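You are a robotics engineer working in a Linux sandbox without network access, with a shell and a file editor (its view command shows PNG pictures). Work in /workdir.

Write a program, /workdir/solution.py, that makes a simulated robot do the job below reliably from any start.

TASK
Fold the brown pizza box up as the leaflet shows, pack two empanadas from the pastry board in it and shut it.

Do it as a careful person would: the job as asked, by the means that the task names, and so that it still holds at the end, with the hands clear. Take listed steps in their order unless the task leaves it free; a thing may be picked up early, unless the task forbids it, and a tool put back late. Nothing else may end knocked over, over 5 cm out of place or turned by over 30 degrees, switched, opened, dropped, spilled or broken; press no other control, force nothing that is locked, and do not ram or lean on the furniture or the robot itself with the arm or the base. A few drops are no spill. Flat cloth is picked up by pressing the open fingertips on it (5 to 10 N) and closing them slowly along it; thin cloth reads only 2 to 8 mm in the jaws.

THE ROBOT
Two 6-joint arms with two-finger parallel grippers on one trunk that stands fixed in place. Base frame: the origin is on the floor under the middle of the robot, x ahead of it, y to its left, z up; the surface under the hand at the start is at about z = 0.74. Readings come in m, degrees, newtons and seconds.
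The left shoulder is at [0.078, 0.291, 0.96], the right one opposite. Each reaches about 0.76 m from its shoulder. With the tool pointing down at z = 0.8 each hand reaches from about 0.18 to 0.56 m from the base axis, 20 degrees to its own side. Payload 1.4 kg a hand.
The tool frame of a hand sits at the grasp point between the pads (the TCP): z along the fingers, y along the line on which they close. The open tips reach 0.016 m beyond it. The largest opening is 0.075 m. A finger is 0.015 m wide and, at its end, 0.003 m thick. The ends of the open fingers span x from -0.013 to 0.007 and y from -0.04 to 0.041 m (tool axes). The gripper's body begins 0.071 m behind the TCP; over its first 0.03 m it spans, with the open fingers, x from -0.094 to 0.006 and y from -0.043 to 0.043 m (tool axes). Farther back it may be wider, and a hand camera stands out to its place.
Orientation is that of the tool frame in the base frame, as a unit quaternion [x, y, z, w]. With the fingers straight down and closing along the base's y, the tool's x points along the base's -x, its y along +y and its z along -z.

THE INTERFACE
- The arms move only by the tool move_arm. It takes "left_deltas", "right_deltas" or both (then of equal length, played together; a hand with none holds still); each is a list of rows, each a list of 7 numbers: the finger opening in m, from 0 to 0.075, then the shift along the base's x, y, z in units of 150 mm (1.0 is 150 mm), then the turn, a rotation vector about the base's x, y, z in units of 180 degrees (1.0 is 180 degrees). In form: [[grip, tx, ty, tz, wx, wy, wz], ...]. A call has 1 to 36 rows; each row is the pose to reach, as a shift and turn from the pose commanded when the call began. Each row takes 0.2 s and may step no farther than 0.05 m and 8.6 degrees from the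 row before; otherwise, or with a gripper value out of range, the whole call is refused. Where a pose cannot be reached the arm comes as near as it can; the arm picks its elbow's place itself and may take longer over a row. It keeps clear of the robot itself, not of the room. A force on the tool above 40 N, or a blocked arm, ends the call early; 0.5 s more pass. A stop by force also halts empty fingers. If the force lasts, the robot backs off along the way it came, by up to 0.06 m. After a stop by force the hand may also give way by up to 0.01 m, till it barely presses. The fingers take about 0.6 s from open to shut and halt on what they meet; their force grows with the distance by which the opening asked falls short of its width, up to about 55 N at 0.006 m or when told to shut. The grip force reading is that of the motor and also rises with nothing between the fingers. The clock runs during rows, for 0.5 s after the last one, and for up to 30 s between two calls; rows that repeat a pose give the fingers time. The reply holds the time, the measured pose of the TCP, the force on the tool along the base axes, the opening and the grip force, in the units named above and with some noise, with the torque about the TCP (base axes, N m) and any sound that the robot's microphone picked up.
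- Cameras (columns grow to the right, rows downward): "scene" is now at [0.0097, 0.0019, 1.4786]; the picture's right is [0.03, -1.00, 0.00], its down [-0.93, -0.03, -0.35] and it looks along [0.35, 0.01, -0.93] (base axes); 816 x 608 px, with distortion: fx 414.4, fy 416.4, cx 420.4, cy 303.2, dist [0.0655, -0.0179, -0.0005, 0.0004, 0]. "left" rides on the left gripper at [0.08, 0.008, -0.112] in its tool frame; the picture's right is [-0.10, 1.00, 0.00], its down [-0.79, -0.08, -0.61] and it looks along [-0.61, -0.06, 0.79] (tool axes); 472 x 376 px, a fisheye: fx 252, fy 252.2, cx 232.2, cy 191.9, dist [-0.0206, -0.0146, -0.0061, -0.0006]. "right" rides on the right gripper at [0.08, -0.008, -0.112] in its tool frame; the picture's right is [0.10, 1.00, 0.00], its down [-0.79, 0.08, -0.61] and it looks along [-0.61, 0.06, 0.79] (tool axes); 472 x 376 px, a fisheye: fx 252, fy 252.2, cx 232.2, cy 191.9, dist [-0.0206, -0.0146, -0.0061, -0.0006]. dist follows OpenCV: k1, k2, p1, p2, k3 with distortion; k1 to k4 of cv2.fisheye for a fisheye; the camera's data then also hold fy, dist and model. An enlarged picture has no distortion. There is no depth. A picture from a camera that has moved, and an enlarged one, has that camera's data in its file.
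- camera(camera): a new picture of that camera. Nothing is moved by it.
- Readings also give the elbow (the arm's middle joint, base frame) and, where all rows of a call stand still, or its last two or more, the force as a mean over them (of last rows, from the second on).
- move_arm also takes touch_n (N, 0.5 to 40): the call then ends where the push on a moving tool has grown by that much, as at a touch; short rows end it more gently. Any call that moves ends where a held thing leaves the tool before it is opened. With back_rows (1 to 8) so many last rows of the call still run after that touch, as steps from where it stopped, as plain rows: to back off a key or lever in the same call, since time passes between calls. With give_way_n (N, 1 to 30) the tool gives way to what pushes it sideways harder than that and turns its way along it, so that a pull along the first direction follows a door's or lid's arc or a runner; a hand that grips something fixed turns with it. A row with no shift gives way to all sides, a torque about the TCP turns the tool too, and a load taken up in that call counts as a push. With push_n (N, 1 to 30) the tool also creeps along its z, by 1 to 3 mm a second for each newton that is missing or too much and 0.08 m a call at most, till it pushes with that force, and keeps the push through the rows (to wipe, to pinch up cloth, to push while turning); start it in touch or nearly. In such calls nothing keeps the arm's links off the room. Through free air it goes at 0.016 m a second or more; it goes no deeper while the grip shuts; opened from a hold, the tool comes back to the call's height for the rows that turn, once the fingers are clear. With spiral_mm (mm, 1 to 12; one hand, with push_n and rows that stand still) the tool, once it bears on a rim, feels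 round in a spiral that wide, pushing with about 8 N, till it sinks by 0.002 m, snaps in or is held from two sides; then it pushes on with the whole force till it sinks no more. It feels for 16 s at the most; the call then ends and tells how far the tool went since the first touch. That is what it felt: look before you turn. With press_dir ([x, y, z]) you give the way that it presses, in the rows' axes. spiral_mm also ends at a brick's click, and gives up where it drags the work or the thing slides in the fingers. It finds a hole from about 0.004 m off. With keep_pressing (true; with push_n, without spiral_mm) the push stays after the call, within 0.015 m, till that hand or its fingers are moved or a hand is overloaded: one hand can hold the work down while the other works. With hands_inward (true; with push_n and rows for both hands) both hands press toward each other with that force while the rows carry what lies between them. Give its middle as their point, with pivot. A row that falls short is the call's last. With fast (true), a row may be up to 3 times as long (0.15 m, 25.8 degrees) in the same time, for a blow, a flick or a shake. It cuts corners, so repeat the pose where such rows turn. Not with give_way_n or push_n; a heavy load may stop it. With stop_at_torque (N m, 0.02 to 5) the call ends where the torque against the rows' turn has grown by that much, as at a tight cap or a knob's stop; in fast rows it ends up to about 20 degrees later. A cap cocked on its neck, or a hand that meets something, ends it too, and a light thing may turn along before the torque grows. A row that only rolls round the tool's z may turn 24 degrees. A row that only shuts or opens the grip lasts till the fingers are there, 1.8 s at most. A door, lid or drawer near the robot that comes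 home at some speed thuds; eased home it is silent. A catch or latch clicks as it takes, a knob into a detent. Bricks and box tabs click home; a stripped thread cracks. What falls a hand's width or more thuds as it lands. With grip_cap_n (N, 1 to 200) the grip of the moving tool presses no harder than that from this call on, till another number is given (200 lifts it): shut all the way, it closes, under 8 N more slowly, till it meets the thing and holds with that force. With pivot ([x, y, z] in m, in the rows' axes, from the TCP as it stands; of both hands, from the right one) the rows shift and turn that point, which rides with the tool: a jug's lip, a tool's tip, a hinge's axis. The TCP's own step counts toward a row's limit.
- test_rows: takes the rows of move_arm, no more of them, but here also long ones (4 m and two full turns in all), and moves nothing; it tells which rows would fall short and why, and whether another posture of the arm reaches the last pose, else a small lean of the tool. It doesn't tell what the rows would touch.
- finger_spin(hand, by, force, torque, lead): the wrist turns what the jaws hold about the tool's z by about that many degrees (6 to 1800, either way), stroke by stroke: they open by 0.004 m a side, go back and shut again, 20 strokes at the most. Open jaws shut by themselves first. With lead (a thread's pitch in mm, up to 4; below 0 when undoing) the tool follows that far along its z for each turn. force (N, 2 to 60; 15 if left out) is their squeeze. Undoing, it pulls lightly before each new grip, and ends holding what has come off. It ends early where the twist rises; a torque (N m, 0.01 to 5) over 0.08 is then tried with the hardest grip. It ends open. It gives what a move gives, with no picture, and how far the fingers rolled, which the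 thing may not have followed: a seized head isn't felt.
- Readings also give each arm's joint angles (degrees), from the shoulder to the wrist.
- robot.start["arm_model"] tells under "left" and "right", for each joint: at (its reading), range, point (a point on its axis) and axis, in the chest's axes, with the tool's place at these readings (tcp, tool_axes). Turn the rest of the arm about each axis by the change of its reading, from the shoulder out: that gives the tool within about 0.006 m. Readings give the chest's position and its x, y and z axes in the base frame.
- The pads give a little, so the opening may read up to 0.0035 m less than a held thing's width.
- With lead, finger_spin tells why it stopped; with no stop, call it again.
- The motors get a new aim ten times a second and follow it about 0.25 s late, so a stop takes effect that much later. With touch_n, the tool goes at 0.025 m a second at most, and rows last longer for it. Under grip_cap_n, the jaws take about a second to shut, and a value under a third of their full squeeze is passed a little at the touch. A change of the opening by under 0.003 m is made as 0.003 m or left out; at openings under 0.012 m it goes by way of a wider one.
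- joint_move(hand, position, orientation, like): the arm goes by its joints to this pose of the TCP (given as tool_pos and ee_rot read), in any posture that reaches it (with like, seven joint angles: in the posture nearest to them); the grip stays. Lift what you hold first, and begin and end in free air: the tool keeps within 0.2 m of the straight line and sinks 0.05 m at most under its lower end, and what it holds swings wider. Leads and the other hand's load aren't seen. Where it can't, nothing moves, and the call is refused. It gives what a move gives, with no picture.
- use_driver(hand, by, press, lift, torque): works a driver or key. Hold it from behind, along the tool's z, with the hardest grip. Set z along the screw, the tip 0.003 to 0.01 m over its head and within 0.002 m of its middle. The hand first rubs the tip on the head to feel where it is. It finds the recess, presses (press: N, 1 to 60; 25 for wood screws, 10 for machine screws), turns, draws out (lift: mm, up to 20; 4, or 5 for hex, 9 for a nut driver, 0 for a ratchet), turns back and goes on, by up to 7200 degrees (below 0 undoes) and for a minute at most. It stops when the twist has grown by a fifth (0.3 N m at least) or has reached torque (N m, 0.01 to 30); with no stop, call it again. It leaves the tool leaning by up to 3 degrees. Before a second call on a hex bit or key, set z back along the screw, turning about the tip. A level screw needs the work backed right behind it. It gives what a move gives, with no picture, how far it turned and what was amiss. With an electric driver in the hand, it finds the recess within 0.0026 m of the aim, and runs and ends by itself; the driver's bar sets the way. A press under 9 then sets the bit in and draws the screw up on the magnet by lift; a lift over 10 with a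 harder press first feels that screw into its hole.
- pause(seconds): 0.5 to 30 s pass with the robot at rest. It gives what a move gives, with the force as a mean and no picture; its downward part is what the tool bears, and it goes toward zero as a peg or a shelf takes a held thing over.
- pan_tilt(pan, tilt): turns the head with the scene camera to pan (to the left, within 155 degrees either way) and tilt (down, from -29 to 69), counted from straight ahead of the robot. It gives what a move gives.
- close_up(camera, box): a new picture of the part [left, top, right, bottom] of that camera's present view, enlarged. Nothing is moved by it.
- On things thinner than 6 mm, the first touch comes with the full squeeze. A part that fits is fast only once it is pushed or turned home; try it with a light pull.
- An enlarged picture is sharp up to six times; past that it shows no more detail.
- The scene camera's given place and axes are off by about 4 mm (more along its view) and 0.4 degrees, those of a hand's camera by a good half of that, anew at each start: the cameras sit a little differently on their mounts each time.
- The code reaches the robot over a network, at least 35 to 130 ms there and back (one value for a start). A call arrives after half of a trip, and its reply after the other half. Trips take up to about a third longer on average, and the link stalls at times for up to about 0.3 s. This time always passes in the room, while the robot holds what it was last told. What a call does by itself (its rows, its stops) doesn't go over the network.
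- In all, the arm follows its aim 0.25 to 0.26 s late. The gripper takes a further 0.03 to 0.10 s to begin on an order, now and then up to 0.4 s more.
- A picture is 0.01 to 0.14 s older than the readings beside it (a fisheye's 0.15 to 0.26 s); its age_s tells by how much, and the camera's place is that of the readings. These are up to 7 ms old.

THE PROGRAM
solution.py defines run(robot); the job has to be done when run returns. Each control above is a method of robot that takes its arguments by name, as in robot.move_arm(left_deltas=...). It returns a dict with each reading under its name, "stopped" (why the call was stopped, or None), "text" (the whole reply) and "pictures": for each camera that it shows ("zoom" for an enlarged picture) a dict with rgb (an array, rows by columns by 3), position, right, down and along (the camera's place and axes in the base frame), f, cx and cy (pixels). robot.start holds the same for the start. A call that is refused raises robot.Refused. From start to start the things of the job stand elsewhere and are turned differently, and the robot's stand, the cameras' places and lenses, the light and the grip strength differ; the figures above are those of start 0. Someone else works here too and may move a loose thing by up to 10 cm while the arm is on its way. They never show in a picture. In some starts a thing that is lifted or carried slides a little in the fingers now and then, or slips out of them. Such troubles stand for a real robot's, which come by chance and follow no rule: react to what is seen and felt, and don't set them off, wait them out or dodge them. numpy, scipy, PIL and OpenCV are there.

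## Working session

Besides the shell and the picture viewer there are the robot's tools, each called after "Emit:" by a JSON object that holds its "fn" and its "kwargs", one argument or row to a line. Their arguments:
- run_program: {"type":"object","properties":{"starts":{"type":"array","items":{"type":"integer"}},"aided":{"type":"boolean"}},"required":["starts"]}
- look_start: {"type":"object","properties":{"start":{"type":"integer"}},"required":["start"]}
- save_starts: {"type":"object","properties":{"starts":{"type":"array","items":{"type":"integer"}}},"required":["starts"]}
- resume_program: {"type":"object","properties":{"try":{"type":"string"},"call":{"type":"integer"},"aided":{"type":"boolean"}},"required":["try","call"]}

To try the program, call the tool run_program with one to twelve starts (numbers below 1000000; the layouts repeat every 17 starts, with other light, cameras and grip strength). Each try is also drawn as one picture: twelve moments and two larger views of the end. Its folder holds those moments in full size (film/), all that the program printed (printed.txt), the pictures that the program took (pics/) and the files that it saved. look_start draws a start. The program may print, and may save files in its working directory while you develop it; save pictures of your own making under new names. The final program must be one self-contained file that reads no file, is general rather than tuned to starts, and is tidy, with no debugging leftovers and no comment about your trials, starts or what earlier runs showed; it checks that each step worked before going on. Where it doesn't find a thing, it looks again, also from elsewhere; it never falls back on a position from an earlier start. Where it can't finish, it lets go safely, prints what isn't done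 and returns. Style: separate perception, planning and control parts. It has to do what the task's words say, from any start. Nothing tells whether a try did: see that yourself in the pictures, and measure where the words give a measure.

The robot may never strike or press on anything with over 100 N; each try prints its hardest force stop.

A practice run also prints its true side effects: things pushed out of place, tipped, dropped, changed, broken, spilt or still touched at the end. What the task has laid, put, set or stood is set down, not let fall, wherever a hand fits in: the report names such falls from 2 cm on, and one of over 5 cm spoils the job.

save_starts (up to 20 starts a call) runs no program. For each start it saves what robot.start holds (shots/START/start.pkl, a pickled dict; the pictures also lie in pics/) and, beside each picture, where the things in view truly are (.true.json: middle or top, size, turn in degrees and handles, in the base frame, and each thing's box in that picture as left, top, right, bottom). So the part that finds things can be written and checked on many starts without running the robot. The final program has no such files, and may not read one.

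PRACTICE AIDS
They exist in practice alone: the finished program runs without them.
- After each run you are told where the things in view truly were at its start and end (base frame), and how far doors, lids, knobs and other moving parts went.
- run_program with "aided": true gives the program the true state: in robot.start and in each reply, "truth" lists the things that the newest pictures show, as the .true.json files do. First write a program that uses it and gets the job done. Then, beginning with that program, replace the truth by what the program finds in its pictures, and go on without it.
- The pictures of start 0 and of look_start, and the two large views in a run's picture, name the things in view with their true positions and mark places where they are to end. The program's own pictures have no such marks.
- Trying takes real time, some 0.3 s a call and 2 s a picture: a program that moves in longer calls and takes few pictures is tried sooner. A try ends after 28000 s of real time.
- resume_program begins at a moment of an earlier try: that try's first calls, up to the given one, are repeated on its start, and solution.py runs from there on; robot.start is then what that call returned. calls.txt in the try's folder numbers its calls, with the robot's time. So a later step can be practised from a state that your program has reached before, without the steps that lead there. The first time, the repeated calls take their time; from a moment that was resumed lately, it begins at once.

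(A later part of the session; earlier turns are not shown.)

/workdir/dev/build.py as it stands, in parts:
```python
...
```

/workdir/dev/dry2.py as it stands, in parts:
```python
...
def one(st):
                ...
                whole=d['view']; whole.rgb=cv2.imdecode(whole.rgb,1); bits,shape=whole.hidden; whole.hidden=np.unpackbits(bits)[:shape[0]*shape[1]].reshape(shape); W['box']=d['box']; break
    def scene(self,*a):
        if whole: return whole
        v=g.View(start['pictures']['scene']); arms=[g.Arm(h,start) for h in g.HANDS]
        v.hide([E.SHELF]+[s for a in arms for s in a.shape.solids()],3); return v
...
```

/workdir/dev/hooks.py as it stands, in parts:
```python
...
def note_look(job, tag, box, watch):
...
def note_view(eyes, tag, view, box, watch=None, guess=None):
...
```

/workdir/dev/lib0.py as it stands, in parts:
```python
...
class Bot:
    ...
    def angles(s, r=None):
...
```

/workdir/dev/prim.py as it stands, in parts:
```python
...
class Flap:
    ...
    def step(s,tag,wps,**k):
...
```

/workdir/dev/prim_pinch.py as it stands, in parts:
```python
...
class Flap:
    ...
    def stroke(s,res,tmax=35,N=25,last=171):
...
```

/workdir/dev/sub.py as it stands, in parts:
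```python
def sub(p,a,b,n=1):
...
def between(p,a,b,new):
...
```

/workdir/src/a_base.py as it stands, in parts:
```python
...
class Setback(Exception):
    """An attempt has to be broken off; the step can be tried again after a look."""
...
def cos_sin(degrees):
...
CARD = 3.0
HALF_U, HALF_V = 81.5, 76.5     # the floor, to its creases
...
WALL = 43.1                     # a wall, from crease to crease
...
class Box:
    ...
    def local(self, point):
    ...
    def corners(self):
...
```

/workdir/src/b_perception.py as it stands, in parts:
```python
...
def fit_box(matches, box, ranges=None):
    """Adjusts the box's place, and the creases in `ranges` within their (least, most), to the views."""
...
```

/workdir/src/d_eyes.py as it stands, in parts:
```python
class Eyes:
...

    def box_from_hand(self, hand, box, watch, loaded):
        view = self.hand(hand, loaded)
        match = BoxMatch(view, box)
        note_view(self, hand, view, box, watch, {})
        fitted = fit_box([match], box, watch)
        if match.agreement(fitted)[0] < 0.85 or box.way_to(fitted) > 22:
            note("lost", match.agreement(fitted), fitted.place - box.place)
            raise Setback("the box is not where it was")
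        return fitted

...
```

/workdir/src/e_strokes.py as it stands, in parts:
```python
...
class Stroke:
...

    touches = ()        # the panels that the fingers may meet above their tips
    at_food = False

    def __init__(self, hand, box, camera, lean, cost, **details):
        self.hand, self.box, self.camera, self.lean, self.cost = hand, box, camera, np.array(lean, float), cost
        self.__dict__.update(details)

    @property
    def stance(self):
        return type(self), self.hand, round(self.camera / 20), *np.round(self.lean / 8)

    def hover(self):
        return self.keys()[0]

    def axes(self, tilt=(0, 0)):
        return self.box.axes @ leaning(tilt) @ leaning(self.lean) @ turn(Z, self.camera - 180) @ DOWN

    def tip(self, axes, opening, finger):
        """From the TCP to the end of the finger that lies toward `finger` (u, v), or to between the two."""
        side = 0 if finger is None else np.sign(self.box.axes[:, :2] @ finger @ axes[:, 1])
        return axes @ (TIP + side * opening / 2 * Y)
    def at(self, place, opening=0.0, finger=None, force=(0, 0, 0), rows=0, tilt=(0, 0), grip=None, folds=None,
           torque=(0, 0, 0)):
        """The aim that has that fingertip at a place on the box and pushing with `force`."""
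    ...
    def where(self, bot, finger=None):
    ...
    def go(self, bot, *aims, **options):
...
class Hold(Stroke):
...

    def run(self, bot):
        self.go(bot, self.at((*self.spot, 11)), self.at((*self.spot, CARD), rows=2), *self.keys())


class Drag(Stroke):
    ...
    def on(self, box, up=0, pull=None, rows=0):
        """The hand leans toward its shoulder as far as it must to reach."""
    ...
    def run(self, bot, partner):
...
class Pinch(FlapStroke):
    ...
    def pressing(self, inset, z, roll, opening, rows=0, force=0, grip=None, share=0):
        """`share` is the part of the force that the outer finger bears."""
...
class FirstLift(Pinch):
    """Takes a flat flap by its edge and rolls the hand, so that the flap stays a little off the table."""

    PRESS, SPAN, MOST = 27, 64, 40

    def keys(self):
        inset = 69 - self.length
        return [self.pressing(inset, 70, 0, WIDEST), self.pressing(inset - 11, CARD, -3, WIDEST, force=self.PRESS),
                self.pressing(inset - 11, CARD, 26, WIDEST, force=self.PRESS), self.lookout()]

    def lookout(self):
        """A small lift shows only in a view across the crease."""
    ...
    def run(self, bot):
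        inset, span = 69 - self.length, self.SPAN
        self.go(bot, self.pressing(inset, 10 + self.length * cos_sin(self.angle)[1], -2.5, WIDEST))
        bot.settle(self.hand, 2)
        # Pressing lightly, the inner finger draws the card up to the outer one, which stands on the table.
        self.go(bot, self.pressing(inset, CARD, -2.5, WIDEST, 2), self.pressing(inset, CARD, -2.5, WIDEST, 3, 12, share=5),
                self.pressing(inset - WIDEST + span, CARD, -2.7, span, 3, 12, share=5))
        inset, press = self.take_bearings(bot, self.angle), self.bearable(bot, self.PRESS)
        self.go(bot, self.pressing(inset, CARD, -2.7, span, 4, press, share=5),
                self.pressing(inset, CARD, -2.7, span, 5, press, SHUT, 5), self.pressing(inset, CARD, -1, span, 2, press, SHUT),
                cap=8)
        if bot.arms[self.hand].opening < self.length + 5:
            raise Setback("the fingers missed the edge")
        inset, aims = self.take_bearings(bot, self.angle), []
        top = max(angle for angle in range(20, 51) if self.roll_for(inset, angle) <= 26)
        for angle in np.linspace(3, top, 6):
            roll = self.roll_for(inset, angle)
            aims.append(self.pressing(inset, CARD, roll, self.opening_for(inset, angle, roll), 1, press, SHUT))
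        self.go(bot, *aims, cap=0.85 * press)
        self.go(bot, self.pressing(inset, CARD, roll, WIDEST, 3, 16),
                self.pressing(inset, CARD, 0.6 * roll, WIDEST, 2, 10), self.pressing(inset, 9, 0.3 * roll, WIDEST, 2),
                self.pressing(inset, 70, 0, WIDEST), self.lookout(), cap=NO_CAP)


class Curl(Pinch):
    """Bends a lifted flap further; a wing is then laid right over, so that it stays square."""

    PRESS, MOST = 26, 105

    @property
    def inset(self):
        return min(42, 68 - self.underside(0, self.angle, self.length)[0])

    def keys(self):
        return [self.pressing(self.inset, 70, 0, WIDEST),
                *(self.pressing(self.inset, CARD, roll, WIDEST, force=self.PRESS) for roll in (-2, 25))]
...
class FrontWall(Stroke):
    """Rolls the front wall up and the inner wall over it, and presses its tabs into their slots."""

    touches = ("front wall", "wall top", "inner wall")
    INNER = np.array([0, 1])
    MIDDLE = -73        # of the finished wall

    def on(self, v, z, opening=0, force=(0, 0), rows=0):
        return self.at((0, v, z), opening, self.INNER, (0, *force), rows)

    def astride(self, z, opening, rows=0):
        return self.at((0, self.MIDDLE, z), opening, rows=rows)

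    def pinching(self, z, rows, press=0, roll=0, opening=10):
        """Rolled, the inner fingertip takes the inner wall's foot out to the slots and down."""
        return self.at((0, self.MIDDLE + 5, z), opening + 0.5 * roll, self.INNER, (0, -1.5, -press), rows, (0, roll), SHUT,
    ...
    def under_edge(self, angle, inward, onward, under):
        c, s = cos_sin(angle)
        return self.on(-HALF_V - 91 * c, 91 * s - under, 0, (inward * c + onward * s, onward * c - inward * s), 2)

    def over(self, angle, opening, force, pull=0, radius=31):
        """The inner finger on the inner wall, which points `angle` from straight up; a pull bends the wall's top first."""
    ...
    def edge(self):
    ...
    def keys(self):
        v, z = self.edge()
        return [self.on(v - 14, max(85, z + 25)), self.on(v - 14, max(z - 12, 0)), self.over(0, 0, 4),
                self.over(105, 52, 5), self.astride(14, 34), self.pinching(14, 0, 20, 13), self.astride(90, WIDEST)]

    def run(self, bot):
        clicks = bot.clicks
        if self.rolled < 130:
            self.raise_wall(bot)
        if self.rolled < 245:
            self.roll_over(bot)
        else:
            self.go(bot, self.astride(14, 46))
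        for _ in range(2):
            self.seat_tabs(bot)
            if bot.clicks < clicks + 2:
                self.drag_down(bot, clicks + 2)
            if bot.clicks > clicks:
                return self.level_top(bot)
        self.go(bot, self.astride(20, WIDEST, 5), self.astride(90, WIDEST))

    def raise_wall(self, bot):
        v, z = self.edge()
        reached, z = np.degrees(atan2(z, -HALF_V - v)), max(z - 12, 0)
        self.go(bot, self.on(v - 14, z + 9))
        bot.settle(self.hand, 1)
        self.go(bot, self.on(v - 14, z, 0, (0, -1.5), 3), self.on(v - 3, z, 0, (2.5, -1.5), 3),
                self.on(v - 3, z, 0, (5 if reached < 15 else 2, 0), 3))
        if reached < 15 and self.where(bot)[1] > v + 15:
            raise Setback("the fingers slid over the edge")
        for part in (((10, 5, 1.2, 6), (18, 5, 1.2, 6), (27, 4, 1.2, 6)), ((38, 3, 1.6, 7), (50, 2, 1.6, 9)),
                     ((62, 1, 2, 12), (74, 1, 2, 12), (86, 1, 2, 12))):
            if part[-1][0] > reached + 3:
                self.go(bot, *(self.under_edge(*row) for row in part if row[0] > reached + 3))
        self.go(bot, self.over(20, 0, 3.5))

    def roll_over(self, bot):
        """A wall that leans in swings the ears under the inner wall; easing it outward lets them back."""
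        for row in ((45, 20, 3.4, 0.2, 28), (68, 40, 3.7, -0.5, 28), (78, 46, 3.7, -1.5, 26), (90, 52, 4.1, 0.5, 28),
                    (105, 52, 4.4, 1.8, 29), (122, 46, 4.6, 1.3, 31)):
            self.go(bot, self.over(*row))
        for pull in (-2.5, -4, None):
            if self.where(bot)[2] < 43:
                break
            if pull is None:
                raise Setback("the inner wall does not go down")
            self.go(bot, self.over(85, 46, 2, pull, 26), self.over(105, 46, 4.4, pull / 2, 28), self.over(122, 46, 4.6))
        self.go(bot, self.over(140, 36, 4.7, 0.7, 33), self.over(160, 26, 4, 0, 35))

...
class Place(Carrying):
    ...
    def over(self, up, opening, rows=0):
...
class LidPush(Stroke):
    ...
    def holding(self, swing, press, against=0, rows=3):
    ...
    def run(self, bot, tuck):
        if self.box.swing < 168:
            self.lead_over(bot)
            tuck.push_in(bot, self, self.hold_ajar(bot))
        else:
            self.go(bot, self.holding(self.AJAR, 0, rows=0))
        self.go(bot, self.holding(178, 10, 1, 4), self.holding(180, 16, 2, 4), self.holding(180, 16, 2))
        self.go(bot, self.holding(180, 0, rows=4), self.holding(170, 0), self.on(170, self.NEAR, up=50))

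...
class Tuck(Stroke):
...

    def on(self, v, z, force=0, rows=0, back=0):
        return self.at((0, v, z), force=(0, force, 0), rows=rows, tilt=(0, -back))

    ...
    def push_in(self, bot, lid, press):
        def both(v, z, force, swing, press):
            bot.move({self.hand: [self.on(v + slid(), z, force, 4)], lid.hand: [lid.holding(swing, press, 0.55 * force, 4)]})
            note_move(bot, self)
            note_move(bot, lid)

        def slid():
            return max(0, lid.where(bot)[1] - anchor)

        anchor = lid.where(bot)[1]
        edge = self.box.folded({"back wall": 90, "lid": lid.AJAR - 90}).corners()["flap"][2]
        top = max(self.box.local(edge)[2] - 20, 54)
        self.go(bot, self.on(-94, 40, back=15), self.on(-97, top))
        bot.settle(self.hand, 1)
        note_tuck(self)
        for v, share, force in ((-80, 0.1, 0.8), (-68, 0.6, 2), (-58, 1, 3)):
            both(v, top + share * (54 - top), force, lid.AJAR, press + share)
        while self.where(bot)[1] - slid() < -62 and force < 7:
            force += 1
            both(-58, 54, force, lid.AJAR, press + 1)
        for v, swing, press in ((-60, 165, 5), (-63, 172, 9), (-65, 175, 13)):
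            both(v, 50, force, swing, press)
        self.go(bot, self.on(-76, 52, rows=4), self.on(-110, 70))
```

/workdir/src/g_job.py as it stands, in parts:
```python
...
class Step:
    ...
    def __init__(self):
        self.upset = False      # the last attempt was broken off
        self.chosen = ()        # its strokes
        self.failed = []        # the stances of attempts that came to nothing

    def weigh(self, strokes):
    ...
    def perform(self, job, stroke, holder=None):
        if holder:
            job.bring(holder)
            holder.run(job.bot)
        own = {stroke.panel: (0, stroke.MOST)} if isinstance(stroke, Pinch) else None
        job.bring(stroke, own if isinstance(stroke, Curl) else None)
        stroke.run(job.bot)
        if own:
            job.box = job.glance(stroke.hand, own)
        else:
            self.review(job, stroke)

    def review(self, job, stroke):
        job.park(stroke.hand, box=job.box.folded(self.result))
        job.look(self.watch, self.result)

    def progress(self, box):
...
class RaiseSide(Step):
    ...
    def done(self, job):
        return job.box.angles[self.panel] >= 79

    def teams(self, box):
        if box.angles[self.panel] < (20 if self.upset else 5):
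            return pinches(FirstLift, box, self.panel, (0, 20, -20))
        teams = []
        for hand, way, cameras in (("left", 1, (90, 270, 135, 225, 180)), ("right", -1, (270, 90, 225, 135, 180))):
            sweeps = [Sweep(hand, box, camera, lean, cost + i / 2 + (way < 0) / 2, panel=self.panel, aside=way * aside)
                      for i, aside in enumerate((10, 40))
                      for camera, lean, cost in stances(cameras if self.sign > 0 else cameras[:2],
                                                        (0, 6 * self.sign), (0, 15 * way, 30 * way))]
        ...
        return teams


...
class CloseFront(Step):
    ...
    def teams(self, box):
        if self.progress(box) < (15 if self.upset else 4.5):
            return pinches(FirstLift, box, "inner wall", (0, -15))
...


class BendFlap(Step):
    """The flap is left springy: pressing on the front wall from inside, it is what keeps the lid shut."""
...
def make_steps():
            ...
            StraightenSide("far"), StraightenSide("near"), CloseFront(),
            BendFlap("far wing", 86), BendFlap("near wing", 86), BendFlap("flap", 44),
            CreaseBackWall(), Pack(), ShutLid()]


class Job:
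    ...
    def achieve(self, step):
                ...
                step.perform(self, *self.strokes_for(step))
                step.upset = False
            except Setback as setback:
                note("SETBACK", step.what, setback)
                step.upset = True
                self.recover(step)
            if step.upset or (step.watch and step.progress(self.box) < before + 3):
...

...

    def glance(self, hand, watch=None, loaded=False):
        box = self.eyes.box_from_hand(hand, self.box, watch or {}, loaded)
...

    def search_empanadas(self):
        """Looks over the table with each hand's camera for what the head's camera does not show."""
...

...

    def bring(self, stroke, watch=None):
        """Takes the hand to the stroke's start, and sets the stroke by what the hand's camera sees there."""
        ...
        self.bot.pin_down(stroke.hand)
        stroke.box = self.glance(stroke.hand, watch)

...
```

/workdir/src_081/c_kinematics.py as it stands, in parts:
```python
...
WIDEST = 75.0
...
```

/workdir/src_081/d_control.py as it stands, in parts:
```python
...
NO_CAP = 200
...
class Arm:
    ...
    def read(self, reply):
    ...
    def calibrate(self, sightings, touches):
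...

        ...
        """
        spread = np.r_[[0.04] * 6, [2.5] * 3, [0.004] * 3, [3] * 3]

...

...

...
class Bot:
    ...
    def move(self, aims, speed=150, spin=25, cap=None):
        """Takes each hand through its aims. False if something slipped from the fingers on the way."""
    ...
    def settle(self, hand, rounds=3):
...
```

```bash
cd /workdir && cat > /tmp/ed3.py <<'EOF'
exec(open('/workdir/dev/sub.py').read())
# front wall
sub('S','''        if self.rolled < 130:
            self.raise_wall(bot)
        if self.rolled < 245:
            self.roll_over(bot)
        else:
            self.go(bot, self.astride(14, 46))
''','''        if self.rolled < 245:
            (self.raise_by_edge if self.rolled < 40 else self.raise_by_top)(bot)
            self.roll_over(bot)
        else:
            self.go(bot, self.astride(14, 46))
''')
between('S','    def raise_wall(self, bot):','        for pull in (-2.5','''    def raise_by_edge(self, bot):
        v, z = self.edge()
        reached, z = np.degrees(atan2(z, -HALF_V - v)), max(z - 12, 0)
        self.go(bot, self.on(v - 14, z + 9))
        bot.settle(self.hand, 1)
        self.go(bot, self.on(v - 14, z, 0, (0, -1.5), 3), self.on(v - 3, z, 0, (2.5, -1.5), 3),
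                self.on(v - 3, z, 0, (5 if reached < 15 else 2, 0), 3))
        if reached < 15 and self.where(bot)[1] > v + 15:
            raise Setback("the fingers slid over the edge")
        for part in (((10, 5, 1.2, 6), (18, 5, 1.2, 6), (27, 4, 1.2, 6)), ((38, 3, 1.6, 7), (50, 2, 1.6, 9))):
            if part[-1][0] > reached + 3:
                self.go(bot, *(self.under_edge(*row) for row in part if row[0] > reached + 3))
                if self.where(bot)[1] > 9 - HALF_V - self.SPAN * cos_sin(part[-1][0])[0]:
                    raise Setback("the fingers slipped off the wall")
        self.go(bot, *(self.under_edge(angle, 1, 2, 12) for angle in (62, 74, 86)))
        self.go(bot, self.over(20, 0, 3.5))
        self.go(bot, self.over(45, 20, 3.4, 0.2, 28))

    def raise_by_top(self, bot):
        """A wall that is curled already is pushed up just under its top."""
        def under_top(angle, force):
            c, s = cos_sin(angle)
            return self.on(-HALF_V - 4 - WALL * c, max(WALL * s - 10, 0), 0, (force, 0), 4)

        first = min(self.box.angles["front wall"], 60)
        self.go(bot, self.on(self.outermost - 16, max(WALL * cos_sin(first)[1] - 10, 2)))
        self.go(bot, *(under_top(angle, np.interp(angle, (20, 70), (6, 3))) for angle in np.linspace(first, 88, 6)))
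        self.go(bot, self.on(-HALF_V - 3, 50, 0, (1.5, 0), 4), self.over(65, 20, 2.5, 0.5, 22))

    def roll_over(self, bot):
        """A wall that leans in swings the ears under the inner wall; easing it outward lets them back."""
        for row in ((68, 40, 3.7, -0.5, 28), (78, 46, 3.7, -1.5, 26), (90, 52, 4.1, 0.5, 28), (105, 52, 4.4, 1.8, 29),
                    (122, 46, 4.6, 1.3, 31)):
            self.go(bot, self.over(*row))
''')
sub('S','''-HALF_V - 91 * c, 91 * s - under, 0, (inward * c + onward * s, onward * c - inward * s), 2)''',
 '''-HALF_V - self.SPAN * c, self.SPAN * s - under, 0,
                       (inward * c + onward * s, onward * c - inward * s), 2)''')
sub('S','''    MIDDLE = -73        # of the finished wall
''','''    MIDDLE = -73        # of the finished wall
    SPAN = 91           # from the floor's crease to the free edge
''')
sub('S','''    @property
    def rolled(self):''','''    @property
    def outermost(self):
        return min(self.box.local(self.box.corners()[name])[:, 1].min() for name in self.touches)

    @property
    def rolled(self):''')
sub('S','''        v, z = self.edge()
        return [self.on(v - 14, max(85, z + 25)), self.on(v - 14, max(z - 12, 0)), self.over(0, 0, 4),''',
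'''        v, z = self.outermost - 15, self.edge()[1]
        return [self.on(v, max(85, z + 25)), self.on(v, 0), self.over(0, 0, 4),''')
# no lookout
between('S','''                self.pressing(inset - 11, CARD, 26, WIDEST, force=self.PRESS), self.lookout()]''','''    def run(self, bot):
        inset, span = 69''','''                self.pressing(inset - 11, CARD, 26, WIDEST, force=self.PRESS)]

''')
sub('S','self.pressing(inset, 70, 0, WIDEST), self.lookout(), cap=NO_CAP)','self.pressing(inset, 70, 0, WIDEST), cap=NO_CAP)')
between('G','''        own = {stroke.panel''','''    def review''','''        job.bring(stroke)
        stroke.run(job.bot)
        self.review(job, stroke)

''')
sub('S','PRESS, SPAN, MOST = 27, 64, 40','PRESS, SPAN = 27, 64')
sub('S','PRESS, MOST = 26, 105','PRESS = 26')
sub('G','def bring(self, stroke, watch=None):','def bring(self, stroke):')
sub('G','self.glance(stroke.hand, watch)','self.glance(stroke.hand)')
between('G','    def glance(self','    def search_empanadas','''    def glance(self, hand, loaded=False):
        box = self.eyes.box_from_hand(hand, self.box, loaded)
        note_look(self, "glance " + hand, box, None)
        return box

''')
sub('Y','def box_from_hand(self, hand, box, watch, loaded):','def box_from_hand(self, hand, box, loaded):')
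sub('Y','''        note_view(self, hand, view, box, watch, {})
        fitted = fit_box([match], box, watch)''','''        note_view(self, hand, view, box, {}, {})
        fitted = fit_box([match], box)''')
sub('G','''        self.chosen = ()        # its strokes
''','''        self.chosen = ()        # its strokes
        self.carried = []       # the kinds of stroke that were carried through since the last setback
''')
sub('G','''                step.upset = False
''','''                step.upset, step.carried = False, [*step.carried, type(step.chosen[0])]
''')
sub('G','''                step.upset = True
''','''                step.upset, step.carried = True, []
''')
sub('G','return job.box.angles[self.panel] >= 79','return job.box.angles[self.panel] >= (84 if self.carried.count(Sweep) < 2 else 79)')
sub('G','if box.angles[self.panel] < (20 if self.upset else 5):','if box.angles[self.panel] < (20 if self.upset else 5) and self.carried.count(FirstLift) < 2:')
sub('G','if self.progress(box) < (15 if self.upset else 4.5):','if self.progress(box) < (15 if self.upset else 4.5) and self.carried.count(FirstLift) < 2:')
sub('G','BendFlap("far wing", 86), BendFlap("near wing", 86)','BendFlap("far wing", 84), BendFlap("near wing", 84)')
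sub('C','[0.004] * 3, [3] * 3]','[0.004] * 3, 6, 6, 3]')
EOF
python3 /tmp/ed3.py; grep "Tuck\|LidPush" runs/083_start50/log.txt | cut -c1-175 | tail -26
```

```text
900 1164s    LidPush l tip [ -0.7 239.   83.3] goal [  0 239  83] F [0 0 0] R4 o0  |376,165,-2
902 1168s    LidPush l tip [ -3.2   5.6 135.4] goal [  0   4 136] F [ 0 -1 -1] R3 o0 BW=91 FL=39 L=36 NBE=90 |376,164,-2 tilt1.0
904 1171s    LidPush l tip [ -1.8 -21.6 105.5] goal [  0 -23 106] F [ 0 -1 -1] R4 o0 L=56 |377,163,-3
906 1173s    LidPush l tip [-0.1 23.6 73.7] goal [ 0 27 70] F [ 0  1 -2] R6 o0 FBE=90 L=58 |377,163,-3
908 1174s    LidPush l tip [ 0.2 24.5 71.5] goal [ 0 27 70] F [ 0  0 -3] R5 o0 L=60 |377,163,-3
910 1176s    LidPush l tip [ 0.3 24.4 69.7] goal [ 0 27 70] F [ 0  0 -4] R5 o0 L=62 |377,163,-3
912 1178s    Tuck r tip [  2.8 -95.5  73.1] goal [  0 -97  70] F [0 0 0] R10 o0 FL=36 |377,163,-3
917 1180s    Tuck r tip [  0.5 -88.6  65.8] goal [  0 -79  69] F [0 1 0] R14 o0 BW=89 FL=44 L=64 NBE=89 |377,163,-3
917 1180s    LidPush l tip [ 0.3 26.4 68.8] goal [ 0 27 70] F [ 0 -1 -4] R6 o0  |377,163,-3
919 1182s    Tuck r tip [  0.3 -79.   53.3] goal [  0 -66  60] F [0 2 0] R15 o0 BW=85 FBE=89 FL=70 L=67 |377,163,-3
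919 1182s    LidPush l tip [-0.1 27.6 68.9] goal [ 0 27 70] F [ 0 -2 -4] R7 o0  |377,163,-3
921 1183s    Tuck r tip [  0.5 -64.5  46.6] goal [  0 -55  54] F [0 3 0] R16 o0 FL=98 |377,163,-3
921 1183s    LidPush l tip [-0.1 28.  68.9] goal [ 0 27 70] F [ 0 -2 -5] R9 o0  |377,163,-3
923 1185s    Tuck r tip [  0.8 -60.3  47.8] goal [  0 -54  54] F [0 4 0] R13 o0 FL=105 |377,163,-3
923 1185s    LidPush l tip [ 0.1 28.3 69. ] goal [ 0 27 70] F [ 0 -3 -5] R8 o0  |377,163,-3
925 1186s    Tuck r tip [  1.  -57.8  47.7] goal [  0 -54  54] F [0 5 0] R18 o0 FL=109 |377,163,-3
925 1186s    LidPush l tip [ 0.1 28.4 69.1] goal [ 0 27 70] F [ 0 -3 -5] R9 o0  |377,163,-3
927 1188s    Tuck r tip [  2.3 -59.3  43.4] goal [  0 -56  50] F [0 5 0] R10 o0 BW=84 FL=107 L=71 |377,163,-3
927 1188s    LidPush l tip [ 0.  28.5 66.3] goal [ 0 24 62] F [ 0 -3 -5] R14 o0  |377,163,-3
929 1189s    Tuck r tip [  1.9 -63.5  36.1] goal [  0 -59  50] F [0 5 0] R13 o0 BW=85 FL=103 L=74 |377,163,-3
929 1189s    LidPush l tip [ 0.4 26.5 63.3] goal [ 0 22 55] F [ 0 -3 -9] R19 o0  |377,163,-3
931 1191s    Tuck r tip [  1.4 -66.   33.2] goal [  0 -63  50] F [0 5 0] R13 o0 FW=90 FL=102 L=78 |377,163,-3
931 1191s    LidPush l tip [ 0.9 24.8 59.9] goal [ 0 22 52] F [  0  -3 -13] R21 o0  |377,163,-3
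933 1193s    Tuck r tip [   7.3 -100.8   74.1] goal [   0 -110   70] F [0 0 0] R10 o0 BW=87 FS=90 FL=84 L=95 |374,148,-2
935 1196s    LidPush l tip [-0.3 12.3 43.9] goal [ 0 22 48] F [  0  -3 -16] R15 o0  |374,148,-2
937 1199s    LidPush l tip [  0.6  17.9 110. ] goal [  0  23 107] F [0 0 0] R4 o0  |374,148,-2
```

```bash
cd /workdir && cat > /tmp/ed4.py <<'EOF'
exec(open('/workdir/dev/sub.py').read())
sub('S','''    def on(self, v, z, force=0, rows=0, back=0):
        return self.at((0, v, z), force=(0, force, 0), rows=rows, tilt=(0, -back))''','''    def on(self, v, z, force=0, rows=0, back=0, up=0):
        return self.at((0, v, z), force=(0, force, up), rows=rows, tilt=(0, -back))''')
sub('S','''        def both(v, z, force, swing, press):
            bot.move({self.hand: [self.on(v + slid(), z, force, 4)], lid.hand: [lid.holding(swing, press, 0.55 * force, 4)]})''',
'''        def both(v, z, force, swing, press, up=0):
            bot.move({self.hand: [self.on(v + slid(), z, force, 4, up=up)],
                      lid.hand: [lid.holding(swing, press, 0.55 * force, 4)]})''')
sub('S','''        for v, swing, press in ((-60, 165, 5), (-63, 172, 9), (-65, 175, 13)):
            both(v, 50, force, swing, press)
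        self.go(bot, self.on(-76, 52, rows=4), self.on(-110, 70))''','''        both(-60, 50, force, 165, 5)
        both(-63, 50, force, 172, 10, up=1)     # the flap would drag the fingers down into the box
        both(-65, 50, force, 175, 14, up=1.5)
        both(-68, 56, 1.5, 177, 16, up=1.5)
        self.go(bot, self.on(-76, 58, rows=4), self.on(-110, 70))''')
sub('S','''        self.go(bot, self.holding(178, 10, 1, 4), self.holding(180, 16, 2, 4), self.holding(180, 16, 2))''',
'''        self.go(bot, self.holding(178, 12, 1, 4), self.holding(180, 16, 2, 4), self.holding(180, 16, 2))''')
EOF
python3 /tmp/ed4.py; sed -i 's/def scene(self,\*a):/def scene(self,*a):/' dev/dry2.py; (timeout 550 python3 dev/dry2.py 3 5 > /tmp/d1.txt 2>&1 &  timeout 550 python3 dev/dry2.py 10 16 > /tmp/d2.txt 2>&1; wait); cat /tmp/d1.txt /tmp/d2.txt
```

```text
start 3 whole calls 653 pics 98 robot 863s cpu 81s
    5 5s relocation Drag [370. 180.  15.] spare 1 serves 14 of 21
    5 5s cpu 62.5
    417 566s relocation Tow [385.  90.   5.] spare 1 serves 7 of 7
start 5 whole calls 665 pics 104 robot 890s cpu 78s
    5 4s relocation Drag [460.  90.  15.] spare 1 serves 7 of 21
    5 4s cpu 12.4
    243 339s relocation Tow [415.  90.  -5.] spare 0 serves 7 of 14
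    243 339s cpu 47.8
    297 420s route right -4 18
    303 429s route right -13 17
    303 429s SETBACK straighten the near side no free way for the right hand
    429 587s relocation Tow [445.  90.  -5.] spare 1 serves 7 of 7
start 10 whole calls 687 pics 113 robot 928s cpu 98s
    5 6s relocation Drag [325.  90.   5.] spare 1 serves 2 of 21
    5 6s cpu 5.6
    127 179s relocation Tow [370.  90.   5.] spare 0 serves 5 of 19
    127 179s cpu 31.7
    253 358s relocation Tow [340. 240. -15.] spare 0 serves 4 of 14
    253 358s cpu 36.7
    333 490s relocation Tow [370. 120.   5.] spare 1 serves 4 of 11
    333 490s cpu 6.1
    451 631s relocation Tow [385.  90.   5.] spare 1 serves 7 of 7
start 16 whole calls 663 pics 103 robot 897s cpu 63s
    5 6s relocation Drag [370. 150.  15.] spare 1 serves 7 of 21
    5 6s cpu 44.4
    241 341s relocation Tow [370. 180.  -5.] spare 1 serves 4 of 14
    241 341s cpu 8.0
    321 464s relocation Tow [370. 150.  -5.] spare 1 serves 11 of 11
```

```bash
cd /workdir && python3 dev/build.py truth=0 && grep -n "DEV_OPTIONS\|DEV.update" solution.py; rm -rf src_084; cp -r src src_084; df -h /workdir | tail -1; du -sh runs
```

```text
built 2829 lines
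2649:DEV_OPTIONS = {'truth': False}
2656:DEV.update(DEV_OPTIONS)
/dev/vda        252G  5.2G   77G   7% /
3.5G	runs
```

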